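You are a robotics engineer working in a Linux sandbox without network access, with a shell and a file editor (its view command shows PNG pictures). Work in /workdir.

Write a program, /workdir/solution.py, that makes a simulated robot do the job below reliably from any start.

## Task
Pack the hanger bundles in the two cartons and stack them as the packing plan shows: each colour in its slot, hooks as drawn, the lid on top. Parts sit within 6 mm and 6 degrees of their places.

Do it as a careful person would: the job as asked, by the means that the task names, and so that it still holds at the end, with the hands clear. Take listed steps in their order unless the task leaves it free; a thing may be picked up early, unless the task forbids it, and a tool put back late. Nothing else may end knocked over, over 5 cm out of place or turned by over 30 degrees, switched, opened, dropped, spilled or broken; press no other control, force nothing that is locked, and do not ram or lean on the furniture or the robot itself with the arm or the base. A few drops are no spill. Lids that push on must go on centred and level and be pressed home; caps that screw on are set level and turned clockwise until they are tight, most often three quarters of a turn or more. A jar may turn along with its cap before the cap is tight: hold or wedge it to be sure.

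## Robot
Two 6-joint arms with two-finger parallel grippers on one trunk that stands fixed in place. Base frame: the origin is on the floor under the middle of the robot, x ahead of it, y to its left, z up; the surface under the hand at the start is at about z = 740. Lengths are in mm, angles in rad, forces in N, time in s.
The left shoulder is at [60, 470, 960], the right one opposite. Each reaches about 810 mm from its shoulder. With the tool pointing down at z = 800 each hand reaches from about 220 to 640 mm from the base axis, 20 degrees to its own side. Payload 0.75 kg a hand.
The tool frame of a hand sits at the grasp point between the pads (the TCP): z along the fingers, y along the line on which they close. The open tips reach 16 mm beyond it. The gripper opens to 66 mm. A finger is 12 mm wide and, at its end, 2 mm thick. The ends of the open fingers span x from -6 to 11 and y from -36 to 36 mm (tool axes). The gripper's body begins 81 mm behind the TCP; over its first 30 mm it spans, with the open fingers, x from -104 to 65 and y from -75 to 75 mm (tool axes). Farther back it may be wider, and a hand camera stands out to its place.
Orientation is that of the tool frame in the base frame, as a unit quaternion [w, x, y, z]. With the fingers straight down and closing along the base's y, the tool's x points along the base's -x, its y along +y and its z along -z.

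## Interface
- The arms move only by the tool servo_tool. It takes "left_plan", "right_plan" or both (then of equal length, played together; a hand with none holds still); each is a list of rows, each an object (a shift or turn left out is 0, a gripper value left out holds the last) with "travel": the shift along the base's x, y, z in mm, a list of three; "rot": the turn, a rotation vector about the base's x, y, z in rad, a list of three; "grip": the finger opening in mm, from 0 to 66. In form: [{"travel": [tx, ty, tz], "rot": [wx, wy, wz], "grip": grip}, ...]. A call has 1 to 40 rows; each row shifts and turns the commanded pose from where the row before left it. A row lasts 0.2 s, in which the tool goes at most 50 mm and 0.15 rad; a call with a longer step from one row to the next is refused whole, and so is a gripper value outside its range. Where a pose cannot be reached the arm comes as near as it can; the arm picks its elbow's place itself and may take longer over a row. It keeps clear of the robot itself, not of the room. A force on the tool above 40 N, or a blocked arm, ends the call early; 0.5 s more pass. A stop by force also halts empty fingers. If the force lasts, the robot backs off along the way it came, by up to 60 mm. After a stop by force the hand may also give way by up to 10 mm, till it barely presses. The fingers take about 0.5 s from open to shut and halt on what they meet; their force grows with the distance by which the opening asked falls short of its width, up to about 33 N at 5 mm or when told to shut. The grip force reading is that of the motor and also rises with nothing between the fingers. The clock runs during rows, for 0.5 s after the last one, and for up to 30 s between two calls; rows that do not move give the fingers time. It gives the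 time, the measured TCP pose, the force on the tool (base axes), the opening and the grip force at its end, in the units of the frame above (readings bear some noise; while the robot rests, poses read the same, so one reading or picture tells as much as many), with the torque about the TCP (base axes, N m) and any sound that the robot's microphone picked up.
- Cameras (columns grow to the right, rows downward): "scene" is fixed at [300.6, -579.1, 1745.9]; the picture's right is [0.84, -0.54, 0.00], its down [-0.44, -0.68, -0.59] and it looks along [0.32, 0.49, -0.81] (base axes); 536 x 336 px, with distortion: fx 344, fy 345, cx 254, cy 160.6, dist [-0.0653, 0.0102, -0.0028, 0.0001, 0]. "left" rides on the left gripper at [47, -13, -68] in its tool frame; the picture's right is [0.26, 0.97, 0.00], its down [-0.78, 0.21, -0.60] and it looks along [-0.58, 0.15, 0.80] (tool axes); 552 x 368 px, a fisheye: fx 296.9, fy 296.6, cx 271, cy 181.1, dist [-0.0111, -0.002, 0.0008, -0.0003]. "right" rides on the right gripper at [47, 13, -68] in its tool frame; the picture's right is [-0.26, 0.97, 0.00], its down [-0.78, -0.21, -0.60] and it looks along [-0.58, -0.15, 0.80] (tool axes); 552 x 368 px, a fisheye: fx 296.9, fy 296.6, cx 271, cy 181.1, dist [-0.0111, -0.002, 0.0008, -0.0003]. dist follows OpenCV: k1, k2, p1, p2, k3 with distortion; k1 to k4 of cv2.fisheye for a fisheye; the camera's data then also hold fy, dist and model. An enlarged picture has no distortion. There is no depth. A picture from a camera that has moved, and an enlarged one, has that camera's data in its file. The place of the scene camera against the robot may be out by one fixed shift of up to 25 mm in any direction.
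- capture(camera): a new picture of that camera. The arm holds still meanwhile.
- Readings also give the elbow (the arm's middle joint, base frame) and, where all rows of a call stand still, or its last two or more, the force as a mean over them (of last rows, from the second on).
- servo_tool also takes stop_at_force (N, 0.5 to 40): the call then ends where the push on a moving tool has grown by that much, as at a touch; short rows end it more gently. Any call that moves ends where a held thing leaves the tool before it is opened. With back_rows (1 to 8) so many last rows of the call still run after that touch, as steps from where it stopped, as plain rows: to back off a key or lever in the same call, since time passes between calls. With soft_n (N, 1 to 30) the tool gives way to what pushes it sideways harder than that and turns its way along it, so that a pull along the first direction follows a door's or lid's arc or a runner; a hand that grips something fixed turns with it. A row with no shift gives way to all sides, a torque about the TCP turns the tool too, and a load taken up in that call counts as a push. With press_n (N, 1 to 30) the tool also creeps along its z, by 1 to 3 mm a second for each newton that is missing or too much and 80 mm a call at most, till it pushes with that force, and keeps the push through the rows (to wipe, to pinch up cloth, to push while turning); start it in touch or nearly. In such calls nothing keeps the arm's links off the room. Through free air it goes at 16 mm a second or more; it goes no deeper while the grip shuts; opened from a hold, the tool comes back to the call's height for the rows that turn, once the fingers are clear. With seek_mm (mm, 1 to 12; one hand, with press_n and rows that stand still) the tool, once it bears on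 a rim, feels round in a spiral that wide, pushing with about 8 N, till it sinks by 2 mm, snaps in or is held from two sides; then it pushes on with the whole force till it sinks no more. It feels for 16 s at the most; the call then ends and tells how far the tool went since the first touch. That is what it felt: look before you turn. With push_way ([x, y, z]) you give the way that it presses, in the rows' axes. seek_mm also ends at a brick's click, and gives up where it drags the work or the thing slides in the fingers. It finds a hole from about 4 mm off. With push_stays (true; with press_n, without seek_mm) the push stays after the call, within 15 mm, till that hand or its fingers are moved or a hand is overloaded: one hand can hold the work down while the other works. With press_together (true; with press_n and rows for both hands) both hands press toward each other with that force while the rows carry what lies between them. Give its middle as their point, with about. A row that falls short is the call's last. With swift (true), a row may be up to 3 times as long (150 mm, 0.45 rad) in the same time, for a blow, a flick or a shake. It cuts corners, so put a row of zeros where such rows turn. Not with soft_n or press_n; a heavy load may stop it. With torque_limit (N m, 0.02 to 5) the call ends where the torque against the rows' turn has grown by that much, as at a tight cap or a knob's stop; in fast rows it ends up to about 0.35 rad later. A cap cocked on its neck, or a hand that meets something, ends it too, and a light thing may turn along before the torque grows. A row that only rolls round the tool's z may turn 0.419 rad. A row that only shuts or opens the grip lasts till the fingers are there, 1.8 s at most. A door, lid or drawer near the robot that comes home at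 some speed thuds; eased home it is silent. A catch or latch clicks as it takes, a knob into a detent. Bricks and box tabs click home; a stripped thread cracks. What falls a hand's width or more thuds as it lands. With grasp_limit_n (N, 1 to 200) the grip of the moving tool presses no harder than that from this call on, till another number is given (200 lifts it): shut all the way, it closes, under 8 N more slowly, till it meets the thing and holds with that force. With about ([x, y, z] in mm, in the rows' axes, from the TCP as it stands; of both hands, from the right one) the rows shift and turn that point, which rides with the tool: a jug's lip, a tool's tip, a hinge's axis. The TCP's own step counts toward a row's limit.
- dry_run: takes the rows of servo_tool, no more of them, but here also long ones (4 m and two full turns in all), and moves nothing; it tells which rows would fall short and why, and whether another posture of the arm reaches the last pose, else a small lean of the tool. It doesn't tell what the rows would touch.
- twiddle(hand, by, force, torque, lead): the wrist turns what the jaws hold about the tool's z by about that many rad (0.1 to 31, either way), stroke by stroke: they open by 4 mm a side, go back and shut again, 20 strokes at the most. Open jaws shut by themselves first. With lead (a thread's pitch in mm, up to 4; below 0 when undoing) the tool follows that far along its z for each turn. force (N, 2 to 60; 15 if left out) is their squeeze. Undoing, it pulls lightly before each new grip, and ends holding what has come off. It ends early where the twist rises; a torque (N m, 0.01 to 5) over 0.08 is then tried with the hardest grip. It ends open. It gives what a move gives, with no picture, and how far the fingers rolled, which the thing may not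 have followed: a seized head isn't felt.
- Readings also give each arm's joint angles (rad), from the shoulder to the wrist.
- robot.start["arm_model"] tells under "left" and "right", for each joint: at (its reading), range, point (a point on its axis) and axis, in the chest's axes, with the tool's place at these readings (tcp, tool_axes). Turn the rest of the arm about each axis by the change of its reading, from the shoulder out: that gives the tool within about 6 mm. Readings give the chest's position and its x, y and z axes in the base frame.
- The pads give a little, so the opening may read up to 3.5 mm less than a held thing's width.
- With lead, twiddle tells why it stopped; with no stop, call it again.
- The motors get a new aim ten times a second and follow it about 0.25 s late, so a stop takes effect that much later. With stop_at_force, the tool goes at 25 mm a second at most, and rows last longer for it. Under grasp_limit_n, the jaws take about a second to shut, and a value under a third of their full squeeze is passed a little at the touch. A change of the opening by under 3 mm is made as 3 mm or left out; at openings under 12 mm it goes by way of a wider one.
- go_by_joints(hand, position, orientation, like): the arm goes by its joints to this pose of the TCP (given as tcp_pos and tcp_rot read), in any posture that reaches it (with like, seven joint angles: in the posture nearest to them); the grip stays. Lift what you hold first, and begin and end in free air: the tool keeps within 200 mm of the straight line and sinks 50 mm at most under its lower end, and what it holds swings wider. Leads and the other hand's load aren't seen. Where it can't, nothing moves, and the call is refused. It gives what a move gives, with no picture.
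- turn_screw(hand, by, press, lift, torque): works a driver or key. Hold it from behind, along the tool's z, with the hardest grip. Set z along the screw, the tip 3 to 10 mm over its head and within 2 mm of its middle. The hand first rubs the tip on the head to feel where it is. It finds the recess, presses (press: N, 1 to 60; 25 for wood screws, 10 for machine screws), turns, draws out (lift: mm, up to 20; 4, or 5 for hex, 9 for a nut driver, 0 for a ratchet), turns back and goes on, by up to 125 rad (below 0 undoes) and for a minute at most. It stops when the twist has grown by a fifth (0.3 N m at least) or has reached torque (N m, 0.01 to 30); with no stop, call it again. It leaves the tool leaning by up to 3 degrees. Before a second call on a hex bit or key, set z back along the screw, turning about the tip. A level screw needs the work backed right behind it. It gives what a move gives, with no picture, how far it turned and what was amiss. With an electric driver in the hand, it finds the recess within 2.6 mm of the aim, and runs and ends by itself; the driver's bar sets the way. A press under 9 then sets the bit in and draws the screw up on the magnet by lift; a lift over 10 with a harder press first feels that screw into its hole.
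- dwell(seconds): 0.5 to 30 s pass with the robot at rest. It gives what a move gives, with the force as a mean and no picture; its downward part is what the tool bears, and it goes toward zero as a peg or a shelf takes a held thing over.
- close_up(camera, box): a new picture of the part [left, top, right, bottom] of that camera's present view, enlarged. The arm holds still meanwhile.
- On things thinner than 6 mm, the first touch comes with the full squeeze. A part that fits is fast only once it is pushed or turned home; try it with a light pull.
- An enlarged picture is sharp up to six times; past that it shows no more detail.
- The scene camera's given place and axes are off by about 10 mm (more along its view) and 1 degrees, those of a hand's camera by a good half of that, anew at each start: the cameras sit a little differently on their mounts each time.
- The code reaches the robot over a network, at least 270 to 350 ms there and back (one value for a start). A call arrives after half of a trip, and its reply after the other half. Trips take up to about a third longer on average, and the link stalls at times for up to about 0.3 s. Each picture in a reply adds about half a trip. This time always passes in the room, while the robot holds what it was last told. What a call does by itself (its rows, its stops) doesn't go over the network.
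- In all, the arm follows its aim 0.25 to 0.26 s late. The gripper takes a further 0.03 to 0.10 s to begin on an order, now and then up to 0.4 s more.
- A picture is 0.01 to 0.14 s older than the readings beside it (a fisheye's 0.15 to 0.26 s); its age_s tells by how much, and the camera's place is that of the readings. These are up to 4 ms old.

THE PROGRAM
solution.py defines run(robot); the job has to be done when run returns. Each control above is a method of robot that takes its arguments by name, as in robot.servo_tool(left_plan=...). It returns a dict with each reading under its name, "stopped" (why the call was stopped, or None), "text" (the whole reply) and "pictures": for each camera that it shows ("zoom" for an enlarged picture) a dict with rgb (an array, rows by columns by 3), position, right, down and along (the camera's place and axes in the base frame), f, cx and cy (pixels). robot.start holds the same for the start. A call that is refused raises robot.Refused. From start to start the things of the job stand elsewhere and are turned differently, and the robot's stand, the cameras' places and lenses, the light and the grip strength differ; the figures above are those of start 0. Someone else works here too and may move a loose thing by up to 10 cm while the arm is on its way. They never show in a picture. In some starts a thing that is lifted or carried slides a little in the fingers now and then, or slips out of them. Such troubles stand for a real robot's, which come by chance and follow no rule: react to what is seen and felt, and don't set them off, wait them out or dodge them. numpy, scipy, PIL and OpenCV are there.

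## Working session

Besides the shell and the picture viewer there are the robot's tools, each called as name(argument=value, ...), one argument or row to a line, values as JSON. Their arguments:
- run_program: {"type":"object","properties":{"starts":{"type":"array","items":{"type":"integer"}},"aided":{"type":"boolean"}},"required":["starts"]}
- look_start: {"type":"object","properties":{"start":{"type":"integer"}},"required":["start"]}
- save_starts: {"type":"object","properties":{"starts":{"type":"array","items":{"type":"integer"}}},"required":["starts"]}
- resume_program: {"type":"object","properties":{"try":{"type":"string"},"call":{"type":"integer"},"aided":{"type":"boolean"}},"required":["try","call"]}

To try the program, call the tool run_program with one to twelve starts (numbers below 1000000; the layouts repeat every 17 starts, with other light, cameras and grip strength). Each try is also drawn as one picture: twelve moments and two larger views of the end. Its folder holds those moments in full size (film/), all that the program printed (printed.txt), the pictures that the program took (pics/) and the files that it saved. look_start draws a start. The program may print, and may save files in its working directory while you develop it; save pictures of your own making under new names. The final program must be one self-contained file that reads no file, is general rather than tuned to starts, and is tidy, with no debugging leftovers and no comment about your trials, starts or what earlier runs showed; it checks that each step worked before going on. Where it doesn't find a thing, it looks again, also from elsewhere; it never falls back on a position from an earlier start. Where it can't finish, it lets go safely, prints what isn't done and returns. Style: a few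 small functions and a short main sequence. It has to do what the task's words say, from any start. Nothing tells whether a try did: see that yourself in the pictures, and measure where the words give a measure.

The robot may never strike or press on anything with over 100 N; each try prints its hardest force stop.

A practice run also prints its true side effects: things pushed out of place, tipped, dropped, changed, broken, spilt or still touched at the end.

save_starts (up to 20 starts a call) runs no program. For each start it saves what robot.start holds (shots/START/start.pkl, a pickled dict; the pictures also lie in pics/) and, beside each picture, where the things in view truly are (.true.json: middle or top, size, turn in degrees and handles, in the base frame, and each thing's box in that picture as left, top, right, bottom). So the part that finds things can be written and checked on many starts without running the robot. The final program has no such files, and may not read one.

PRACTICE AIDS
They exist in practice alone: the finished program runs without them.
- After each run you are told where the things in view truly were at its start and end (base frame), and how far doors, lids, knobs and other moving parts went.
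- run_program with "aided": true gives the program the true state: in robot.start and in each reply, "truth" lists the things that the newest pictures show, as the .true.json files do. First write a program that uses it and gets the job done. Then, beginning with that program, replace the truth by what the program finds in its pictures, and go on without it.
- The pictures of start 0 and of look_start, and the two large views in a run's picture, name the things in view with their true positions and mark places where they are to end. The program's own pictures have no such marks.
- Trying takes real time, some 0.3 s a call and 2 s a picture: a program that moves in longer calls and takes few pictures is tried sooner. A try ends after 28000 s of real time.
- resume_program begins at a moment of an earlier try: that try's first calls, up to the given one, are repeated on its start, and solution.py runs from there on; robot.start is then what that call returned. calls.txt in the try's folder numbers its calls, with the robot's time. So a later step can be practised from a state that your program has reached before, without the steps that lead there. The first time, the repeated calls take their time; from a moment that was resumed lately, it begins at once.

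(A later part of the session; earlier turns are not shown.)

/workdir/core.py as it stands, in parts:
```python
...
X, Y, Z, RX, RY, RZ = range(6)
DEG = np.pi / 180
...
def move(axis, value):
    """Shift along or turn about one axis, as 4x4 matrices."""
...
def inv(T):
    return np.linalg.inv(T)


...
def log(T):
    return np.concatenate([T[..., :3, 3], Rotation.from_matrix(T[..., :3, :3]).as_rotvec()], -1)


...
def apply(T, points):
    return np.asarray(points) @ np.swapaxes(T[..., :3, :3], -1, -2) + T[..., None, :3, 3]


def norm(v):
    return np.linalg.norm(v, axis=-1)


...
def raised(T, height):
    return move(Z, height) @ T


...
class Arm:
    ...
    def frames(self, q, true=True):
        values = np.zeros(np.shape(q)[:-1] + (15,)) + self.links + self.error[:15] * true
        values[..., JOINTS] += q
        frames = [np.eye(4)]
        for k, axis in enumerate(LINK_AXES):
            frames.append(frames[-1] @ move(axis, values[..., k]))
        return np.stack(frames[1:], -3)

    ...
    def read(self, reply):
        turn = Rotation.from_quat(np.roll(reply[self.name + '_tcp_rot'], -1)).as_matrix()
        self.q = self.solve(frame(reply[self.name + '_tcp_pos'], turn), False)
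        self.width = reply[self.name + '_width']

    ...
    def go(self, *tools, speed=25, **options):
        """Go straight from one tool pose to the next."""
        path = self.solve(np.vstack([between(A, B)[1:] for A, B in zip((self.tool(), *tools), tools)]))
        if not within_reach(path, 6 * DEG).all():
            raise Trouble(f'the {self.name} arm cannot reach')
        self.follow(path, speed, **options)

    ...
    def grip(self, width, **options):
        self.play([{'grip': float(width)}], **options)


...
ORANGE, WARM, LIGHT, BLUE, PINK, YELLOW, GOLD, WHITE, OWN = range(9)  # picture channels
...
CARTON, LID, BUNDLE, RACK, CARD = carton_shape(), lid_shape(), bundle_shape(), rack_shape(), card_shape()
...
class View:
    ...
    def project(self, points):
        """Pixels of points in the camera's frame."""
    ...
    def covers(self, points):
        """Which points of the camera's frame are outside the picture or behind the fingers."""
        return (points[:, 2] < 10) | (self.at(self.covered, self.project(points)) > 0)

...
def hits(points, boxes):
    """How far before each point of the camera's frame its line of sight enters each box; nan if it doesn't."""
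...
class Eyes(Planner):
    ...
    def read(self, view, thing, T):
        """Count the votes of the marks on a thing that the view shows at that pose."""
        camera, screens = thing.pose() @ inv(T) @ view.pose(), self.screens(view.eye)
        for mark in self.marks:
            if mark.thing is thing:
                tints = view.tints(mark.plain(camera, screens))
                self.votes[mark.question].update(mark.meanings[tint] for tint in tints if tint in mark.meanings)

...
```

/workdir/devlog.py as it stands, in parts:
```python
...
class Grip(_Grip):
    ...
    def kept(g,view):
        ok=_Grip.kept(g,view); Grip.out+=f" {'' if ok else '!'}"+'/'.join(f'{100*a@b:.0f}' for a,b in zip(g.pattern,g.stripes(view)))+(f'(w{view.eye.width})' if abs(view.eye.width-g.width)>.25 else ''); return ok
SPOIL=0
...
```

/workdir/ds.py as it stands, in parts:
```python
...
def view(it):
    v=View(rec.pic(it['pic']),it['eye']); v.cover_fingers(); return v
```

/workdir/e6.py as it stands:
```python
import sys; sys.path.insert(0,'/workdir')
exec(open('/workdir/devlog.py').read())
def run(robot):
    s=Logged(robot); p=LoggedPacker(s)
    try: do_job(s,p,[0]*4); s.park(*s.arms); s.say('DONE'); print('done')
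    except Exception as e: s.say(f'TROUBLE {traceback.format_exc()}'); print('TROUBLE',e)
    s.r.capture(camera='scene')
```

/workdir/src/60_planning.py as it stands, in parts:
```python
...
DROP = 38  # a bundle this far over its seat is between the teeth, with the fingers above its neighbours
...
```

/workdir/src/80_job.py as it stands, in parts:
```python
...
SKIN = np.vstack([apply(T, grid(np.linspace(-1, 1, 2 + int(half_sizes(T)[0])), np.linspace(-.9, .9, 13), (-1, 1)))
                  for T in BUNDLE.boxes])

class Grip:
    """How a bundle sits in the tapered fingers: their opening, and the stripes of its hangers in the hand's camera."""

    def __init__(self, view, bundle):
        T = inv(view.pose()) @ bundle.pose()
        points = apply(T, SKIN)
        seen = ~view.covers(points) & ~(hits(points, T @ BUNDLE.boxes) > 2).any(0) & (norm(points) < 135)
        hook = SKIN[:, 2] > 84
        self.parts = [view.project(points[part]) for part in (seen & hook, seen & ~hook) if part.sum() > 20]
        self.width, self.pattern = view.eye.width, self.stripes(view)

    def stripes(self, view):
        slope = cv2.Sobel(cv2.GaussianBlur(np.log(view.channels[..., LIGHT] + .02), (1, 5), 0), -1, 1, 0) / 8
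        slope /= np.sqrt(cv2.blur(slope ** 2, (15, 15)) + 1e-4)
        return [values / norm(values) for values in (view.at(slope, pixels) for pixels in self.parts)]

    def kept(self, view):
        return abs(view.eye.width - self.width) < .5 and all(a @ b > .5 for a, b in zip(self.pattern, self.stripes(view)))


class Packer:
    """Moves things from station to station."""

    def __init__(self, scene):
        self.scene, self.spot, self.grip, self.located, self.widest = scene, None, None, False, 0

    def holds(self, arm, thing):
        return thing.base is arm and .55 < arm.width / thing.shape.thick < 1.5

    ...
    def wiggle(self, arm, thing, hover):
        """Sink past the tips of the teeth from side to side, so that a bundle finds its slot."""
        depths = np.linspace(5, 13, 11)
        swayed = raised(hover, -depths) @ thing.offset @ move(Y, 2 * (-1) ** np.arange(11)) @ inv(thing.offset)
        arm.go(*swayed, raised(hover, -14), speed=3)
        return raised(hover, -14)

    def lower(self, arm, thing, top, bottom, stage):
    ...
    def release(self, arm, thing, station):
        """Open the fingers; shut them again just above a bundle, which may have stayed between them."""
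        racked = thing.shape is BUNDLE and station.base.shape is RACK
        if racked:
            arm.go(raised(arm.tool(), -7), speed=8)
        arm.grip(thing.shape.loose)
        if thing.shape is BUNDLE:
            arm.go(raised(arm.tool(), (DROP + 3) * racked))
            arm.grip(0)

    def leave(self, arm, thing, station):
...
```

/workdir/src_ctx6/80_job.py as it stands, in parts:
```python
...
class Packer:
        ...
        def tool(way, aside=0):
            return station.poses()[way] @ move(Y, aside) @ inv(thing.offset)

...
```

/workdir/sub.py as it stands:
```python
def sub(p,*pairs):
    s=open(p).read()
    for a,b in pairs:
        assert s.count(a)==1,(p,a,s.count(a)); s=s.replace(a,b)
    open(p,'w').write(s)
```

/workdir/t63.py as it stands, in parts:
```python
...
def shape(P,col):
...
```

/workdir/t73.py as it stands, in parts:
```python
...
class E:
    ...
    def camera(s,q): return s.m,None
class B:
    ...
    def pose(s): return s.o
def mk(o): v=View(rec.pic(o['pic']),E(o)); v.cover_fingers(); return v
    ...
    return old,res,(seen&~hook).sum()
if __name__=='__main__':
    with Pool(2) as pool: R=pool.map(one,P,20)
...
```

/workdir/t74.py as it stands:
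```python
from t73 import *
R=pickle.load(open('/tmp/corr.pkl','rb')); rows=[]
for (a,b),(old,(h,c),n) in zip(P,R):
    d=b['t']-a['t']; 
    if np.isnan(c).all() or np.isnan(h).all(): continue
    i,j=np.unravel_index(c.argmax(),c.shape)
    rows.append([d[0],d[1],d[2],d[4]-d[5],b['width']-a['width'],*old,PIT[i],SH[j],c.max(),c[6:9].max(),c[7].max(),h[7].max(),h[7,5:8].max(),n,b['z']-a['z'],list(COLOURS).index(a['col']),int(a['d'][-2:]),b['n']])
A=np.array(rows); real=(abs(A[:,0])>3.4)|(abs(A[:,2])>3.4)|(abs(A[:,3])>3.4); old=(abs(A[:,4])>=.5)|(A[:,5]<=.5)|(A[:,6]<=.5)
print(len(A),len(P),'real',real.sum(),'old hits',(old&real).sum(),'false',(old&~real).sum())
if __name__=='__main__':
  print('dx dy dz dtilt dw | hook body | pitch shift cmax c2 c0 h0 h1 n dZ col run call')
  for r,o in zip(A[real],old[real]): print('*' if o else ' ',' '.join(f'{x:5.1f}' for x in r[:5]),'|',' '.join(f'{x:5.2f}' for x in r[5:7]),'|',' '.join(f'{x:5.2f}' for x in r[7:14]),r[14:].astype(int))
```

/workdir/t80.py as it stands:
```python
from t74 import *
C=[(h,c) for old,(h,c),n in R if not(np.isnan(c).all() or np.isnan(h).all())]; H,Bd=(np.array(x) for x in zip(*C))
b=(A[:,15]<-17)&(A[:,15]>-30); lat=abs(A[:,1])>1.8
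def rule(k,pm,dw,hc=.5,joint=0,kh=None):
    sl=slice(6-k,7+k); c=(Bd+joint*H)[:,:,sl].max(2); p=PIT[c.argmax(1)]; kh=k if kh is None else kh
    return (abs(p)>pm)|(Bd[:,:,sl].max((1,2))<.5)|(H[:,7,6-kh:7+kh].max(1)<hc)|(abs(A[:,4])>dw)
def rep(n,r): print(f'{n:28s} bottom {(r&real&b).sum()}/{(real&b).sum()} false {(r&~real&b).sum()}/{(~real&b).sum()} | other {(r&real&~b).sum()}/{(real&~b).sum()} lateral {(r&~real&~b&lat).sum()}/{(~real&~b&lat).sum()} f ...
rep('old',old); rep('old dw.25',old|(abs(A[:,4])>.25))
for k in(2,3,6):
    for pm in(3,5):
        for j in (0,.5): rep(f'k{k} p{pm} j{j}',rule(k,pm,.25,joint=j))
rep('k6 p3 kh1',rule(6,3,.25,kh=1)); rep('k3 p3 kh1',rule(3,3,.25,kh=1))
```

```bash
cd /workdir && cat src/60_planning.py src/65_reading.py
```

```text
# ------------------------------------------------------------------ planning

FIXED = [box((-400, 1300), (-1200, 1200), (0, TABLE)), box((-400, 185), (-650, 650), (0, 835)),
         box((-400, -40), (-150, 150), (0, 1600)), box((-40, 135), (400, 540), (0, 1010)),
         box((-40, 135), (-540, -400), (0, 1010))]
UNKNOWN = box((200, 1000), (-650, 650), (TABLE, 900))
BODY_POINTS = surface(FOREARM, 45), surface(HAND, 28), surface(FINGERS, 28)
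JOINT_MM = np.array([450, 450, 350, 130, 190, 110])
MARGIN, STEP_COST = 15, 3
DROP = 38  # a bundle this far over its seat is between the teeth, with the fingers above its neighbours
SET_DOWN = spread(3, 3, .6, .15, .15, 1.5)


class Thing:
    """Something that rides on a base: a place of its own, an arm or another thing."""

    def __init__(self, name, shape, base=None, offset=np.eye(4), colour=None):
        self.name, self.shape, self.base, self.offset, self.colour, self.misses = name, shape, base, offset, colour, 0

    def pose(self):
        return self.base.pose() @ self.offset

    def centre(self):
        return (self.pose() @ self.shape.hull[0])[:3, 3]

    def model(self, T=np.eye(4)):
        return self.shape.placed(T, COLOURS.get(self.colour, LIGHT))

    def rest_on(self, base, T):
        self.base, self.offset = base, inv(base.pose()) @ T

    def rides(self, *others):
        return self in others or isinstance(self.base, Thing) and self.base.rides(*others)


class Station:
    """Where a thing rests on a base, how far above that it is let go and is just clear, and where it comes in."""

    def __init__(self, base, rest=np.eye(4), drop=0, hover=12, aside=0):
        self.base, self.rest, self.aside = base, rest, aside
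        self.ways = raised(rest, [drop, hover, hover]) @ move(Y, [0, 0, aside])

    def poses(self):
        return self.base.pose() @ self.ways


def on_table(x, y, yaw):
    return Station(Place(pose(x, y, TABLE, yaw), SET_DOWN))


def on_carton(carton, height, yaw=0):
    return Station(carton, pose(z=height, yaw=yaw), -1, CARTON_HIGH - height + 5)


def in_carton(carton, slot, entry):
    rest = pose(0, (3 - slot) * SLOT_PITCH, FLOOR)
    return Station(carton, rest, DROP, TOOTH_TIPS - FLOOR + 9, (slot - entry) * SLOT_PITCH)


def in_rack(rack, slot, turn):
    return Station(rack, slot @ move(RZ, turn), 4, RACK_TIPS - RACK_FLOOR + 9)


def body_points(arm, q):
    """Points on the forearm, the hand and the fingers."""
    frames = arm.frames(q)
    return [apply(frames[..., link, :, :], points) for link, points in zip((9, 14, 14), BODY_POINTS)]


def reach_costs(arms, shape, ways, grasps):
    """Strain of each arm and grasp over the poses of stations."""
    tools = ways[..., None, :, :] @ grasps
    tools = np.concatenate([tools, tools[..., :1, :, :, :] @ shape.back], -4)
    return np.concatenate([strain(arm.solve(tools)).max(-2) for arm in arms], -1)


def route(arm, start, goal, obstacles, load=None, hold=np.eye(4), rounds=1):
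    """Joint waypoints around the obstacles that keep a load upright, or None."""
    def clearance(q):
        points = body_points(arm, q) + ([apply(arm.tool(q) @ hold, load.points)] if load else [])
        return gaps(np.concatenate(points, -2), obstacles).min(-1)

    def allowed(q):
        near_ends = norm((q[:, None] - ends) * JOINT_MM) / 5 + end_gaps - 3
        level = (arm.tool(q) @ hold)[:, 2, 2] > (least_level if load else -2)
        return level & (clearance(q) > np.minimum(near_ends.min(1), MARGIN))

    ends = np.array([start, goal])
    end_gaps, least_level = clearance(ends), min(.92, (arm.tool(start) @ hold)[2, 2] - .02)
    for width in (0,) + (50, 90, 140) * rounds:
        count = 3 * width
        T = arm.tool(start + np.clip(RANDOM.uniform(-.2, 1.2, (count, 1)), 0, 1) * (goal - start)) @ hold
        shift = RANDOM.normal([0, 0, width], width, (count, 3))
        T[:, :3, :3] = pose(yaw=RANDOM.normal(0, width / 150, count) + (yaw_of(T) if load else 0))[:, :3, :3] @ (
            np.eye(3) if load else T[:, :3, :3])
        T[:, :3, 3] += shift
        nodes = arm.solve(T @ inv(hold))
        nodes = nodes[within_reach(nodes)]
        path = shortest_way(np.vstack([ends, nodes[allowed(nodes)]]), allowed)
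        if path is not None:
            return path


def shortest_way(nodes, allowed):
    """From node 0 to node 1 by straight joint moves, each checked only when it is wanted."""
    lengths, checked = norm((nodes[:, None] - nodes) * JOINT_MM) + 40, set()
    for _ in range(150):
        after = dijkstra(lengths, indices=1, return_predecessors=True)[1]
        if after[0] < 0:
            return None
        way = [0]
        while way[-1] != 1:
            i, j = way[-1], after[way[-1]]
            if (i, j) not in checked and not allowed(np.linspace(nodes[i], nodes[j], int(lengths[i, j] / 16))).all():
                lengths[i, j] = lengths[j, i] = np.inf
                break
            checked.add((i, j))
            way.append(j)
        else:
            return nodes[way[1:]]


class Planner:
    """Chooses grasps, ways and places for the arms among the things."""

    def __init__(self, arms):
        self.arms, self.stock, self.missing, self.table = arms, [], [], None
        arms[0].other, arms[1].other = arms[::-1]

    @property
    def things(self):
        return [thing for thing in self.stock if not thing.rides(*self.missing)]

    def hulls(self, *without):
        """Boxes around the things, and around where the missing ones may be."""
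        known = [thing.pose() @ thing.shape.hull for thing in self.things if not thing.rides(*without)]
        vague = [thing.pose() @ grown(thing.shape.hull[0], (100, 100, 0)) if thing.base else UNKNOWN for thing in self.missing]
        return np.vstack([FIXED, *known, np.reshape(vague, (-1, 4, 4))])

    def obstacles(self, arm, *without):
        return np.vstack([self.hulls(*without), arm.other.boxes()])

    def room(self, thing, spots):
        """How clear of the others and how far inside the known table a thing would stand at (x, y, yaw)."""
        foot = surface(thing.shape.hull[:1] @ np.diag([1, 1, 1e-3, 1]), 48)
        foot = np.unique(foot[abs(apply(inv(thing.shape.hull[0]), foot)).max(1) > .99] * [1, 1, 0], axis=0)
        points = apply(pose(spots[:, 0], spots[:, 1], TABLE + 25, spots[:, 2]), foot)
        inside = np.minimum(points[..., :2] - self.table[0], self.table[1] - points[..., :2]).min((1, 2))
        return gaps(points, self.hulls(thing)).min(1), inside

    def stops(self, thing):
        """Free places on the table or in the racks at which a thing can be taken anew."""
        if thing.shape is BUNDLE:
            slots = [in_rack(rack, slot, turn) for rack in self.things if rack.shape is RACK for slot in RACK_SLOTS for turn in TURNS]
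            taken = np.array([other.pose() @ BUNDLE.hull[0] for other in self.things if other.shape is BUNDLE and other is not thing])
            return [slot for slot in slots if gaps(apply(slot.poses()[0], BUNDLE.feet), taken).min() > 10]
        spots, best = RANDOM.uniform([*self.table[0], -np.pi], [*self.table[1], np.pi], (900, 3)), np.full(900, -np.inf)
        for step in np.geomspace(40, 3, 30):
            tried = RANDOM.normal(spots, [step, step, step / 150])
            room = np.minimum(*(self.room(thing, tried) - np.c_[[MARGIN, -10]]))
            better = (room > best) & (best < 0)
            spots[better], best[better] = tried[better], room[better]
        x, y, z = thing.pose()[:3, 3]
        return [on_table(*spot) for spot in [*spots[best > 0][:250]] + [(x, y, yaw_of(thing.pose()))] * int(z < TABLE + 5)]

    def stack_spot(self, lower, upper, lid, tiers):
        """The (x, y, yaw) at which the stack is easiest to build."""
        spots = np.mgrid[self.table[0, 0] + 60:740:22, -450:450:15, -np.pi:np.pi:np.pi / 12].reshape(3, -1).T
        for step in (1, .4, .15):
            clear, inside = self.room(lower, spots)
            usable = (clear > 7) & (inside > -40)
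            spots, costs = spots[usable], ((25 - clear) / 14) ** 2 + (np.minimum(inside, 0) / 22) ** 2
            costs = costs[usable] + sum(self.tier_costs(spots, NESTED * i, bundles) for i, bundles in enumerate(tiers))
            costs += self.top_costs(spots, CARTON_HIGH, upper) + self.top_costs(spots, NESTED + CARTON_HIGH, lid)
            if not np.isfinite(costs).any():
                raise Trouble('no place for the stack')
            best = spots[np.argsort(costs)[:10]]
            spots = np.vstack([best, best.repeat(40, 0) + RANDOM.normal(0, step * np.array([12, 10, .1]), (400, 3))])
        return best[0]

    def tier_costs(self, spots, height, bundles):
        ways = pose(0, [[-3 * SLOT_PITCH], [3 * SLOT_PITCH]], [TOOTH_TIPS + 8, CARTON_HIGH + MARGIN + 3])
        tools = pose(spots[:, 0], spots[:, 1], TABLE + height, spots[:, 2])[:, None, None] @ ways
        costs = np.concatenate([strain(arm.solve(tools[..., None, :, :] @ BUNDLE.grasps)) for arm in self.arms], -1)
        put = np.maximum(costs[:, :, 0].max(1), costs[:, :, 1].min(1)) + np.tile(BUNDLE.effort, 2)
        ways = np.array([self.open_way(bundle, Station(bundle)).poses() for bundle in bundles])
        take, turned = (reach_costs(self.arms, BUNDLE, ways @ move(RZ, turn), BUNDLE.grasps) for turn in (0, np.pi))
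        by_a_stop = STEP_COST + (put + np.minimum(take, turned).min(0)).min(1)
        return np.minimum((put + take[:, None]).min(2), by_a_stop).mean(0)

    def top_costs(self, spots, height, thing):
        """High where a thing would have to change hands on its way to the stack."""
        tools = pose(spots[:, 0], spots[:, 1], TABLE + height, spots[:, 2])[:, None] @ np.unique(thing.shape.squared, axis=0)
        costs = [strain(arm.solve(tools)).min(1) + strain(arm.solve(thing.pose() @ thing.shape.grasps)).min() for arm in self.arms]
        return np.minimum(np.min(costs, 0), 2 * STEP_COST)

    def open_way(self, thing, station):
        """Raise a station's last pose until the thing is above all low things near it."""
        others = self.hulls(thing)
        others = others[others[:, 2, 3] + abs(others[:, 2, :3]).sum(1) < (station.base.pose() @ station.rest)[2, 3] + 145]
        for _ in range(40):
            T = station.poses()[2]
            if T[2, 3] > TABLE + 2 * MARGIN and gaps(apply(T, thing.shape.points), others).min() > MARGIN + 1:
                break
            station.ways[2] = raised(station.ways[2], 4)
        return station

    def fits(self, arm, thing, grasp, station):
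        """Whether the arm has room to hold a thing at a station and to come and go."""
        ways = station.poses()
        q = arm.solve(np.vstack([ways @ grasp, [ways[0] @ grasp @ thing.shape.back]]))
        forearm, hand, fingers = body_points(arm, q)
        others = self.hulls(thing)
        return (abs(np.diff(q[[3, 0, 1, 2]], axis=0)).max() < 1.2
                and gaps(np.hstack([forearm, hand]), others).min() > 2
                and gaps(hand[0], ways[0] @ thing.shape.hull).min() > 2
                and (thing.shape is BUNDLE or gaps(fingers, others).min() > 2))

    def first_move(self, thing, goals, stops):
        """The first arm and grasp, and all stations, of the moves that bring a thing to a goal; or None."""
        shape, stations = thing.shape, [self.open_way(thing, s) for s in (Station(thing), *goals, *stops)]
        holds = [(arm, grasp) for arm in self.arms for grasp in shape.grasps]
        ways = np.array([station.poses() for station in stations])
        costs = reach_costs(self.arms, shape, ways, shape.grasps)
        costs[1:] = np.maximum(costs[1:], reach_costs(self.arms, shape, ways[1:], shape.squared))
        detours = norm(ways[:, 0, :2, 3] - ways[0, 0, :2, 3]) / 800 + [abs(station.aside) / 80 for station in stations]
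        costs, checked = costs + detours[:, None], set()
        while chain := cheapest_chain(costs, np.tile(shape.effort, 2) + STEP_COST, len(goals)):
            for s, g in chain:
                if (s, g) not in checked and not self.fits(holds[g][0], thing, holds[g][1], stations[s]):
                    costs[s, g] = np.inf
                    break
                checked.add((s, g))
            else:
                s, g = chain[1]
                arm, grasp = holds[g]
                if route(arm, *arm.solve(ways[[0, s], 2] @ grasp), self.hulls(thing), shape, inv(grasp)) is not None:
                    return arm, grasp, [stations[0]] + [stations[s] for s, g in chain[1::2]]
                costs[0, g] = np.inf

    def next_move(self, thing, goals, stops):
        """A thing with its first move or, if it has none, a bundle that can clear a slot for it by changing racks."""
        if found := self.first_move(thing, goals, stops):
            return thing, *found
        for other in sorted(self.things, key=lambda other: norm(other.centre())):
            if other.shape is BUNDLE and other.base is thing.base and other is not thing:
                if found := self.first_move(other, [stop for stop in self.stops(other) if stop.base is not thing.base], []):
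                    return other, *found
        raise Trouble(f'no way to move the {thing.name}')


def cheapest_chain(costs, effort, goals):
    """(station, grasp) at both ends of each move from station 0 to one of the goals that follow it."""
    to_go = np.full(len(costs), np.inf)
    to_go[1:goals + 1] = 0
    for _ in range(4):
        holding = (costs + to_go[:, None]).min(0) + effort
        to_go = np.minimum(to_go, (costs + holding).min(1))
    chain, s = [], 0
    while 0 < to_go[s] < np.inf:
        g = np.argmin(costs[s] + holding)
        chain.append((s, g))
        s = np.argmin(costs[:, g] + to_go)
        chain.append((s, g))
    return chain


# ------------------------------------------------------------------- reading

ARC = pose(0, 0, 84.5) @ move(RY, -35 * DEG)  # where a hook's closed side joins its neck


class Mark:
    """Points on a thing whose colours are votes on a question."""

    def __init__(self, thing, points, question=None, meanings=None, avoid=(), behind=(), near=900):
        self.thing, self.points, self.question, self.meanings, self.near = thing, points, question, meanings, near
        self.avoid, self.behind = np.reshape(avoid, (-1, 4, 4)), np.reshape(behind, (-1, 4, 4))

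    def centre(self):
        return apply(self.thing.pose(), self.points).mean(0)

    def plain(self, camera, screens):
        """Those of the points, in a camera's frame, that are near enough and that nothing hides or mimics."""
        T = inv(camera) @ self.thing.pose()
        points = apply(T, self.points)
        points = points[np.isnan(hits(points, T @ self.avoid)).all(0) & (norm(points) < self.near)]
        if len(self.behind):
            points = points[(hits(points, T @ self.behind) < 0).any(0)]
        return points[~(hits(points, inv(camera) @ screens) > 2).any(0)] if len(points) else points


def band_marks(carton, other):
    """On which side a carton has its band, and which carton has the yellow one."""
    for turn in TURNS:
        points = apply(move(RZ, turn), grid(range(-110, 111, 20), -91, (80, 95)))
        yield Mark(carton, points, carton, {'yellow': turn, 'green': turn, 'gold': np.pi - turn})
        yield Mark(carton, points, 'yellow', {'yellow': carton, 'green': other})


def plan_marks(card):
    """The band and the seven colours of each tier, and which way the hooks are drawn."""
    rows = 36 + 30.2 * np.arange(7)[::-1]
    for tier, x in enumerate((-158, -9.5)):
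        strip = grid(x + np.array([-39, -36, 88, 91]), 0, (16, 20, 24, 28))
        yield Mark(card, apply(CARD_LEAN, strip), ('band', tier), {c: c for c in ('yellow', 'green')})
        for slot, z in enumerate(rows):
            drawing = grid(x + np.arange(-15, 16, 5), 0, (z + 4, z + 7))
            yield Mark(card, apply(CARD_LEAN, drawing), (tier, slot), {c: c for c in COLOURS})
        for turn in TURNS:
            hooks = grid(x + np.cos(turn) * np.array([2.8, 4]), 0, rows + 17.3)
            yield Mark(card, apply(CARD_LEAN, hooks), 'hooks', dict.fromkeys(('blue', 'pink', 'gold'), turn), near=410)


def hook_marks(rack, bundles):
    """On which side each hook is closed: there its colour shows, on the open side what lies behind."""
    sides = [(bundle, turn, bundle.offset @ move(RZ, turn) @ ARC) for bundle in bundles for turn in TURNS]
    for bundle, turn, T in sides:
        avoid = [other @ box((0, 22), (-10, 10), (-4.5, 4.5)) for _, _, other in sides if other is not T]
        avoid += [b.offset @ grown(part, 1.2) for b in bundles if b.colour == bundle.colour for part in BUNDLE.boxes]
        behind = [b.offset @ grown(part, -1) for b in bundles if b.colour != 'white' for part in BUNDLE.boxes]
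        meanings = {colour: turn if colour == bundle.colour else np.pi - turn for colour in COLOURS}
        yield Mark(rack, apply(T, grid((8, 11, 14, 17), (-6, -3, 0, 3, 6), 0)), bundle, meanings, avoid,
                   behind if bundle.colour == 'white' else (), 450)


def leader(votes, lead=12):
    """The answer that has a clear lead, or None."""
    (first, most), (_, second) = (votes.most_common(2) + [(None, 0)] * 2)[:2]
    return first if most >= lead + 1.5 * second else None
```

```bash
cd /workdir && cat src/70_scene.py
```

```text
# --------------------------------------------------------------------- scene

SURENESS = {'blue': 1, 'pink': 1, None: .8, 'gold': .6, 'white': .3}  # card looks golden and the table white
AREAS = [grid((230, 950), ys, (TABLE, 900)) for ys in ((-620, 150), (-150, 620))]
JUST_FOUND = spread(50, 50, .4, .05, .05, 12)
RESTING = spread(1.5, 1.5, .4, .1, .1, .5)
JUST_PUT = spread(3, 3, 3, 1.3, 1.3, 1.2)
LOST = 3  # views in a row that must miss a thing before its place is given up


class Eyes(Planner):
    """Moves the cameras and keeps the known things and the calibration up to date from each picture."""

    def __init__(self, robot):
        super().__init__([Arm(robot, name) for name in ('left', 'right')])
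        self.robot, self.camera = robot, SceneCamera(robot.start['pictures']['scene'])
        self.overview = View(robot.start['pictures']['scene'], self.camera)
        self.survey, self.marks, self.votes = Survey(self.arms + [self.camera]), [], defaultdict(Counter)

    def travel(self, arm, T, load=None, **options):
        goal = arm.solve(T)
        held = (load.shape, load.offset) if load else ()
        path = route(arm, arm.q, goal, self.obstacles(arm, load), *held, rounds=5) if within_reach(goal, 2 * DEG) else None
        if path is None:
            raise Trouble(f'no way for the {arm.name} arm')
        arm.follow(path, **options)

    def park(self, *arms):
        for arm in arms:
            T = pointing(270, 540 * arm.side, 1100, 0)
            if norm((arm.tool() - T)[:3, 3]) > 30:
                self.travel(arm, T, grip=66)

    def aim(self, arm, point, distance, marks=()):
        """Bring a hand's camera to a new view of a point that shows much of the marks; False if there is none."""
        around, spin = RANDOM.uniform(-np.pi, np.pi, (2, 4000))
        cameras = (pose(*point, around) @ move(RY, np.arccos(RANDOM.uniform(.35, 1, 4000)))
                   @ move(Z, distance * RANDOM.uniform(.8, 1.2, 4000)) @ move(RX, np.pi) @ move(RZ, spin) @ move(RX, -.17))
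        q = arm.solve(cameras @ inv(arm.mount()))
        costs = strain(q) + abs(norm((q - arm.q) * JOINT_MM) - 350) / 500
        best = np.argsort(costs)[:min(200, np.isfinite(costs).sum())]
        best = best[gaps(np.hstack(body_points(arm, q[best])), self.obstacles(arm)).min(-1, initial=999) > 50][:80]
        screens = self.screens(arm)
        for i in sorted(best, key=lambda i: costs[i] - sum(len(m.plain(cameras[i], screens)) ** .5 for m in marks))[:3]:
            path = route(arm, arm.q, q[i], self.obstacles(arm))
            if path is not None:
                arm.follow(path, grip=66, rest=1)
                return True
        return False

    def screens(self, eye, *without):
        """Boxes that may hide things from an eye."""
        return np.vstack([arm.boxes() for arm in self.arms if arm is not eye] + [
            thing.pose() @ thing.shape.boxes for thing in self.things if thing not in without])

    def look(self, arm):
        view = View(self.robot.capture(camera=arm.name)['pictures'][arm.name], arm)
        if arm.width > 60:
            sight_fingers(self.survey, view)
        view.cover_fingers()
        return view

    def zoom(self, points):
        pixels = self.overview.project(apply(inv(self.overview.pose()), points))
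        size = np.array(self.overview.covered.shape[::-1]) - 1
        corners = [*np.clip(pixels.min(0) - 6, 0, size - 40), *np.clip(pixels.max(0) + 6, 40, size)]
        reply = self.robot.close_up(camera='scene', box=[float(value) for value in corners])
        return View(reply['pictures']['zoom'], self.camera)

    def study(self, view):
        for thing in self.things:
            too_near = thing.shape is BUNDLE and norm(thing.centre() - view.pose()[:3, 3]) < 160
            if isinstance(thing.base, Place) and not too_near and (thing.shape is not RACK or self.marks):
                self.sight(view, thing)
        return view

    def sight(self, view, thing, narrow=1, sure=0):
        """Look for a thing where it is expected and, if it is there, learn from it."""
        parts = [part for part in self.things if part.base is thing and thing.shape is RACK]
        shape = joined([part.model(part.offset) for part in [thing] + parts])
        guess, cov = self.survey.expect(view, thing.base)
        cov = cov * narrow + RESTING * (thing.shape is RACK)
        fit = Fit(view, shape, guess, cov, inv(view.pose()) @ grown(self.screens(view.eye, thing, *parts), 1.5))
        if fit.share < thing.shape.trust + sure or fit.count < 25 + 700 * sure:
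            thing.misses += len(fit.edges) > 80 and fit.share < .6 * thing.shape.trust
            if len(fit.edges) > 80 and thing.base not in self.survey.spans:
                thing.base.doubt = thing.base.doubt / 3  # search more widely next time
            return False
        self.survey.add(fit, thing.base)
        thing.misses = 0
        self.read(view, thing, view.pose() @ fit.pose @ thing.offset)
        return True

    def read(self, view, thing, T):
        """Count the votes of the marks on a thing that the view shows at that pose."""
        camera, screens = thing.pose() @ inv(T) @ view.pose(), self.screens(view.eye)
        for mark in self.marks:
            if mark.thing is thing:
                tints = view.tints(mark.plain(camera, screens))
                self.votes[mark.question].update(mark.meanings[tint] for tint in tints if tint in mark.meanings)

    def views(self, arm, things):
        """Pictures of things: from an arm as it stands, from the scene camera, and from the other arm."""
        points = np.vstack([surface(thing.pose() @ thing.shape.hull, 400) for thing in things])
        marks = [Mark(thing, thing.shape.edges[::6, :3]) for thing in things]
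        small = things[0].shape is BUNDLE
        yield self.look(arm)
        for i in range(5):
            if i == 3 * small:
                yield self.zoom(points)
            elif self.aim(arm.other, *((things[0].centre(), 280) if small else (points.mean(0), 400)), marks):
                yield self.look(arm.other)

    def measure(self, arm, precision, *things):
        """Locate things anew, in the hand or at rest, to about that many mm."""
        holds = {thing: thing.offset for thing in things if thing.base is arm}
        for thing in things:
            thing.misses = 0
            if thing in holds:
                thing.rest_on(Place(thing.pose(), carried(inv(thing.offset), thing.shape.give)), thing.pose())
            elif thing.base in self.survey.spans:
                thing.base = thing.base.again(RESTING)
        try:
            for view in self.views(arm, things):
                for thing, hold in holds.items():
                    thing.offset = inv(thing.base.first) @ arm.pose() @ hold  # a resting arm creeps
                self.study(view)
                vague = {thing: self.survey.vagueness(thing.base, thing.shape.feet) / precision for thing in things}
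                if max(vague.values()) < 1 or any(thing.misses >= LOST for thing in things):
                    break
        finally:
            for thing in holds:
                self.survey.forget(thing.base)
                thing.rest_on(arm, thing.pose())
        self.park(arm.other)
        for thing in things:
            if thing.misses >= LOST or vague[thing] > 1.6:
                thing.misses = LOST
                raise Trouble(f'the {thing.name} is not seen where it should be')


class Scene(Eyes):
    """Finds the things and reads the plan."""

    def __init__(self, robot):
        super().__init__(robot)
        self.cartons, self.racks = ([Thing(name, shape) for _ in range(2)] for name, shape in (('carton', CARTON), ('rack', RACK)))
        self.lid, self.card = Thing('lid', LID), Thing('packing plan', CARD)
        self.stock = [*self.cartons, self.lid, self.card, *self.racks]
        self.missing, self.views_taken = list(self.stock), Counter()
        self.marks = [*band_marks(*self.cartons), *band_marks(*self.cartons[::-1]), *plan_marks(self.card)]

    def take_stock(self):
        """The carton of each tier with its colours from the back to the band."""
        for _ in range(3):
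            self.explore()
            answers = {question: leader(votes) for question, votes in self.votes.items()}
            plan = [[answers[tier, slot] for slot in range(7)] for tier in range(2)]
            if sorted(plan[0] + plan[1]) == sorted(bundle.colour for bundle in self.bundles()):
                break
            for rack in self.racks:
                self.lose(rack)
        else:
            raise Trouble('the bundles do not match the plan')
        for thing in self.cartons + self.bundles():
            thing.offset = thing.offset @ move(RZ, answers[thing] + answers['hooks'] * (thing.shape is BUNDLE))
        corners = surface(self.hulls()[len(FIXED):], 400)[:, :2]
        self.table, self.marks = np.array([corners.min(0), corners.max(0)]), []
        self.cartons.sort(key=lambda carton: (carton is answers['yellow']) != (answers['band', 0] == 'yellow'))
        for carton, name in zip(self.cartons, ('lower carton', 'upper carton')):
            carton.name = name
        return plan

    def bundles(self):
        return [thing for thing in self.stock if thing.shape is BUNDLE]

    def explore(self):
        """Look around until all things are found and read and the arms are calibrated."""
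        for attempt in range(6):
            self.drop_missed()
            for thing in {mark.thing for mark in self.unread() if attempt in (2, 4)}:
                self.lose(thing)
            if self.missing:
                self.park(*self.arms)
                for area in AREAS:
                    self.discover(self.zoom(area))
            for arm in self.arms:
                for _ in range(14):
                    if wishes := self.wishes(arm):
                        self.park(arm.other)
                        self.inspect(arm, *wishes[RANDOM.integers(len(wishes))])
            if not self.missing and not self.unread():
                return
        raise Trouble(f'cannot make out the {(self.missing or [self.unread()[0].thing])[0].name}')

    def unread(self):
        return [mark for mark in self.marks if mark.thing in self.things and leader(self.votes[mark.question]) is None]

    def wishes(self, arm):
        """Points on an arm's side that its camera should see, with the distance and the marks there."""
        wishes, unread = [], self.unread()
        if self.views_taken[arm] < 10:
            wishes += [(thing.centre(), 400) for thing in self.things if thing.shape in (CARTON, LID)]
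        if self.views_taken[arm] >= 4:
            wishes += [(mark.centre(), 210 if mark.thing.shape is RACK else 350, [m for m in unread if m.thing is mark.thing])
                       for mark in unread]
        for thing in self.missing * 2:
            anywhere = RANDOM.uniform([300, 0, 800], [850, 450, 800]) * [1, arm.side, 1]
            wishes.append((thing.centre() if thing.base else anywhere, 420))
        return [wish for wish in wishes if wish[0][1] * arm.side > -170]

    def inspect(self, arm, *wish):
        if self.aim(arm, *wish):
            self.discover(self.look(arm))
            self.views_taken[arm] += 1
            self.drop_missed()
        if self.missing:
            self.discover(self.zoom(AREAS[RANDOM.integers(2)]))

    def drop_missed(self):
        for thing in self.things:
            if thing.misses >= LOST:
                self.lose(thing)

    def lose(self, thing):
        self.missing.append(thing)
        if self.marks:
            self.survey.forget(thing.base)
            thing.base = None
        if thing.shape is RACK:
            self.stock = [other for other in self.stock if other.base is not thing]
            self.marks = [mark for mark in self.marks if mark.thing is not thing]
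        elif thing.shape is CARTON:
            self.votes[thing], self.votes['yellow'] = Counter(), Counter()

    def discover(self, view):
        self.study(view)
        search = Search(view) if self.missing else None
        for thing in self.missing:
            if thing.shape is BUNDLE:
                self.find_in_rack(view, thing)
                continue
            others = np.array([other.pose() for other in self.things] + [pose()])
            height = NESTED * any(other.base is thing and other.shape is CARTON for other in self.stock)
            places = search.racks() if thing.shape is RACK else search.places(thing.shape, height)
            free = (T for T in places if norm((T - others)[:, :2, 3]).min() > 150)
            any(self.try_place(view, thing, T) for T in islice(free, 3))

    def find_in_rack(self, view, bundle):
        """Take a lost bundle to be in the nearest free slot that shows its colour."""
        for slot in sorted(self.stops(bundle), key=lambda slot: norm(log(inv(bundle.pose()) @ slot.poses()[0]) * [1, 1, 0, 0, 0, 50])):
            if leader(self.colours(view, slot.base, slot.rest), 5) == bundle.colour:
                bundle.base, bundle.offset, bundle.misses = slot.base, slot.rest, 0
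                self.missing = [other for other in self.missing if other is not bundle]
                return

    def confirm(self, arm, bundle):
        """Look until a bundle's colour shows in its slot."""
        for _ in range(8):
            if leader(self.colours(self.look(arm), bundle), 2) == bundle.colour:
                return
            self.aim(arm, bundle.centre(), 260, [Mark(bundle, CREST)])
        bundle.misses = LOST
        raise Trouble(f'the {bundle.name} is not in its slot')

    def try_place(self, view, thing, T):
        """Take a missing thing to stand at a pose, if the view bears that out."""
        before = thing.base, thing.offset, self.stock, self.missing
        if thing.base and thing.shape is not CARD and np.cos(yaw_of(T) - yaw_of(thing.pose())) < 0:
            T = T @ move(RZ, np.pi)
        thing.base, thing.offset = Place(T, JUST_FOUND), np.eye(4)
        self.missing = [other for other in self.missing if other is not thing]
        bundles = self.bundles_in(view, thing) if thing.shape is RACK else []
        self.stock = self.stock + bundles
        if len(bundles) == 7 * (thing.shape is RACK) and self.sight(view, thing, .04, .1):
            self.marks += hook_marks(thing, bundles)
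            return True
        thing.base, thing.offset, self.stock, self.missing = before
        return False

    def bundles_in(self, view, rack):
        """Centre a rack on the seven slots in a row that most surely show bundles, and give these."""
        row = [leader(self.colours(view, rack, pose(0, k * RACK_PITCH, RACK_FLOOR)), 5) for k in range(-5, 6)]
        first = np.convolve([SURENESS.get(colour, 0) for colour in row], np.ones(7), 'valid').argmax()
        rack.base = Place(rack.pose() @ move(Y, (first - 2) * RACK_PITCH), JUST_FOUND)
        return [Thing(f'{colour} bundle', BUNDLE, rack, slot, str(colour))
                for slot, colour in zip(RACK_SLOTS, row[first:]) if colour in COLOURS]

    def colours(self, view, thing, T=np.eye(4)):
        """The colours that a view shows along the top of a bundle at that pose on a thing."""
        return Counter(view.tints(Mark(thing, apply(T, CREST), near=np.inf).plain(view.pose(), self.screens(view.eye))))
```

```bash
cd /workdir && export OMP_NUM_THREADS=1 && ls /tmp/pairs.pkl /tmp/corr.pkl && cat > t81.py <<'E'
from t80 import *
print('nan hook',sum(np.isnan(h).all() for o,(h,c),n in R),'nan body',sum(np.isnan(c).all() for o,(h,c),n in R),len(R), 'n body pct',np.percentile([n for o,_,n in R],[0,1,5,50,100]))
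def rule2(j,thr=.5,slack=0):
    h,c=H.max(2),Bd.max(2); s=c+j*h
    return (s[:,6:9].max(1)<s.max(1)-slack)|(c[:,6:9].max(1)<thr)|(h[:,6:9].max(1)<thr)|(abs(A[:,4])>.25)
for j in (0,.5,1):
  for sl in (0,.01,.02,.04): rep(f'rule2 j{j} sl{sl}',rule2(j,slack=sl))
E
python3 t81.py
```

```text
/tmp/corr.pkl
/tmp/pairs.pkl
2313 2313 real 96 old hits 78 false 216
old                          bottom 10/12 false 36/531 | other 68/84 lateral 15/35 false 165/1651
old dw.25                    bottom 11/12 false 40/531 | other 70/84 lateral 15/35 false 186/1651
k2 p3 j0                     bottom 12/12 false 21/531 | other 74/84 lateral 11/35 false 119/1651
k2 p3 j0.5                   bottom 11/12 false 27/531 | other 73/84 lateral 14/35 false 165/1651
k2 p5 j0                     bottom 11/12 false 15/531 | other 68/84 lateral 11/35 false 90/1651
k2 p5 j0.5                   bottom 10/12 false 18/531 | other 68/84 lateral 11/35 false 109/1651
k3 p3 j0                     bottom 12/12 false 19/531 | other 74/84 lateral 10/35 false 99/1651
k3 p3 j0.5                   bottom 11/12 false 27/531 | other 72/84 lateral 13/35 false 165/1651
k3 p5 j0                     bottom 11/12 false 13/531 | other 69/84 lateral 10/35 false 71/1651
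k3 p5 j0.5                   bottom 10/12 false 18/531 | other 68/84 lateral 11/35 false 109/1651
k6 p3 j0                     bottom 12/12 false 17/531 | other 74/84 lateral 9/35 false 83/1651
k6 p3 j0.5                   bottom 11/12 false 27/531 | other 72/84 lateral 13/35 false 164/1651
k6 p5 j0                     bottom 11/12 false 12/531 | other 68/84 lateral 5/35 false 60/1651
k6 p5 j0.5                   bottom 10/12 false 18/531 | other 68/84 lateral 11/35 false 107/1651
k6 p3 kh1                    bottom 12/12 false 17/531 | other 74/84 lateral 9/35 false 84/1651
k3 p3 kh1                    bottom 12/12 false 19/531 | other 74/84 lateral 10/35 false 100/1651
nan hook 0 nan body 0 2313 n body pct [ 22. 149. 191. 299. 390.]
rule2 j0 sl0                 bottom 12/12 false 17/531 | other 74/84 lateral 9/35 false 82/1651
rule2 j0 sl0.01              bottom 12/12 false 15/531 | other 71/84 lateral 7/35 false 68/1651
rule2 j0 sl0.02              bottom 12/12 false 13/531 | other 70/84 lateral 6/35 false 64/1651
rule2 j0 sl0.04              bottom 10/12 false 12/531 | other 65/84 lateral 5/35 false 58/1651
rule2 j0.5 sl0               bottom 12/12 false 13/531 | other 71/84 lateral 6/35 false 67/1651
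rule2 j0.5 sl0.01            bottom 11/12 false 13/531 | other 66/84 lateral 6/35 false 63/1651
rule2 j0.5 sl0.02            bottom 11/12 false 12/531 | other 65/84 lateral 5/35 false 60/1651
rule2 j0.5 sl0.04            bottom 10/12 false 11/531 | other 63/84 lateral 5/35 false 56/1651
rule2 j1 sl0                 bottom 12/12 false 13/531 | other 68/84 lateral 6/35 false 65/1651
rule2 j1 sl0.01              bottom 11/12 false 12/531 | other 65/84 lateral 6/35 false 60/1651
rule2 j1 sl0.02              bottom 11/12 false 11/531 | other 65/84 lateral 6/35 false 57/1651
rule2 j1 sl0.04              bottom 10/12 false 11/531 | other 63/84 lateral 5/35 false 55/1651
```

```bash
cd /workdir && export OMP_NUM_THREADS=1 && rm -rf src_ctx10 && cp -r src src_ctx10 && cat > /tmp/ed.py <<'E'
from sub import sub
s=open('src/80_job.py').read()
a=s.index('class Grip:'); b=s.index('class Packer:')
s=s[:a].rstrip('\n')+'''
PITCHES = np.arange(-14, 15, 2)
SWINGS = pose(z=106) @ move(RY, PITCHES[:, None] * DEG) @ pose(0, np.linspace(-1.5, 1.5, 13), -106)


class Grip:
    """How a bundle sits in the tapered fingers: their opening, and the stripes of its hangers in the hand's camera."""

    def __init__(self, view, bundle):
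        self.pose, self.width = inv(view.pose()) @ bundle.pose(), view.eye.width
        points = apply(self.pose, SKIN)
        self.skin = SKIN[~view.covers(points) & ~(hits(points, self.pose @ BUNDLE.boxes) > 2).any(0) & (norm(points) < 135)]
        self.pattern = self.stripes(view, np.eye(4)[None])[0]

    def stripes(self, view, moves):
        slope = cv2.Sobel(cv2.GaussianBlur(np.log(view.channels[..., LIGHT] + .02), (1, 5), 0), -1, 1, 0) / 8
        slope /= np.sqrt(cv2.blur(slope ** 2, (15, 15)) + 1e-4)
        return cv2.remap(slope, view.project(apply(self.pose @ moves, self.skin)).astype(np.float32), None, cv2.INTER_LINEAR)

    def matches(self, view):
        """How well the hooks and how well the frames match their pattern at each pitch."""
        stripes, hooks = np.array([self.stripes(view, row) for row in SWINGS]), self.skin[:, 2] > 84
        for now, before in ((stripes[..., part], self.pattern[part]) for part in (hooks, ~hooks)):
            yield ((now @ before + 1) / (norm(now) * norm(before) + 1)).max(1)

    def kept(self, view):
        (hooks, frames), level = self.matches(view), abs(PITCHES) < 3
        return (abs(view.eye.width - self.width) < .25 and hooks[level].max() > .5
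                and frames[level].max() > max(.5, frames.max() - .015))


'''+s[b:]
open('src/80_job.py','w').write(s)
sub('src/80_job.py',
('''        """Sink past the tips of the teeth from side to side, so that a bundle finds its slot."""
        depths = np.linspace(5, 13, 11)
        swayed = raised(hover, -depths) @ thing.offset @ move(Y, 2 * (-1) ** np.arange(11)) @ inv(thing.offset)
        arm.go(*swayed, raised(hover, -14), speed=3)
        return raised(hover, -14)
''','''        """Sink past the tips of the teeth with the wrist swaying, so that a bundle finds its slot."""
        wrist = thing.offset @ pose(*apply(inv(thing.offset), [(0, 0, -200)])[0])
        sways = move(RX, 3.8 / (inv(thing.offset) @ wrist)[2, 3] * (-1) ** np.arange(15))
        arm.go(*raised(hover, -np.linspace(5, 14, 15)) @ wrist @ sways @ inv(wrist), raised(hover, -15), speed=6.5)
        return raised(hover, -15)
'''),
('''        racked = thing.shape is BUNDLE and station.base.shape is RACK
        if racked:
            arm.go(raised(arm.tool(), -7), speed=8)
        arm.grip(thing.shape.loose)
        if thing.shape is BUNDLE:
            arm.go(raised(arm.tool(), (DROP + 3) * racked))
            arm.grip(0)
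''','''        if thing.shape is BUNDLE and station.base.shape is RACK:
            arm.go(raised(arm.tool(), -7), speed=8)
        arm.grip(thing.shape.loose)
        if thing.shape is BUNDLE:
            tips = apply(inv(station.base.pose() @ station.rest) @ arm.tool(), [(3.4, 0, 16)])[0, 2]
            arm.go(raised(arm.tool(), max(0, OVER_HOOK - tips)))
            arm.grip(0)
'''))
sub('src/60_planning.py',('SET_DOWN = ','OVER_HOOK = 143  # the fingertips shut this far over a seat miss a bundle that sits in it\nSET_DOWN = '))
sub('devlog.py',("""'/'.join(f'{100*a@b:.0f}' for a,b in zip(g.pattern,g.stripes(view)))""","""'/'.join(f'{100*m[6:9].max():.0f}'+(f'p{PITCHES[m.argmax()]}'*int(i and abs(PITCHES[m.argmax()])>1)) for i,m in enumerate(g.matches(view)))"""))
E
PYTHONPATH=. python3 /tmp/ed.py && python3 build.py e6.py && cat > t82.py <<'E'
from t73 import *
import time
def f(p):
    a,b=p; va,vb=mk(a),mk(b); t=time.process_time(); r=Grip(va,B(a)).kept(vb); return r,time.process_time()-t
if __name__=='__main__':
    with Pool(2) as pool: R=pool.map(f,P,20)
    from t80 import rep
    rep('new',~np.array([r for r,t in R],bool)); print(np.mean([t for r,t in R]))
E
python3 t82.py | tail -2
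```

```text
new                          bottom 12/12 false 13/531 | other 70/84 lateral 6/35 false 65/1651
0.024137720286208322
```

```bash
cd /workdir && export OMP_NUM_THREADS=1 && cat > /tmp/ed.py <<'E'
from sub import sub
sub('src/80_job.py',
('''        wrist = thing.offset @ pose(*apply(inv(thing.offset), [(0, 0, -200)])[0])
        sways = move(RX, 3.8 / (inv(thing.offset) @ wrist)[2, 3] * (-1) ** np.arange(15))
        arm.go(*raised(hover, -np.linspace(5, 14, 15)) @ wrist @ sways @ inv(wrist), raised(hover, -15), speed=6.5)
''','''        wrist = apply(inv(thing.offset), [(0, 0, -200)])[0]
        pivot, sways = thing.offset @ pose(*wrist), move(RX, 3.8 / wrist[2] * (-1) ** np.arange(15))
        arm.go(*(raised(hover, -np.linspace(5, 14, 15)) @ pivot @ sways @ inv(pivot)), raised(hover, -15), speed=6.5)
'''))
E
PYTHONPATH=. python3 /tmp/ed.py && python3 build.py e6.py
```

```text
(no output)
```

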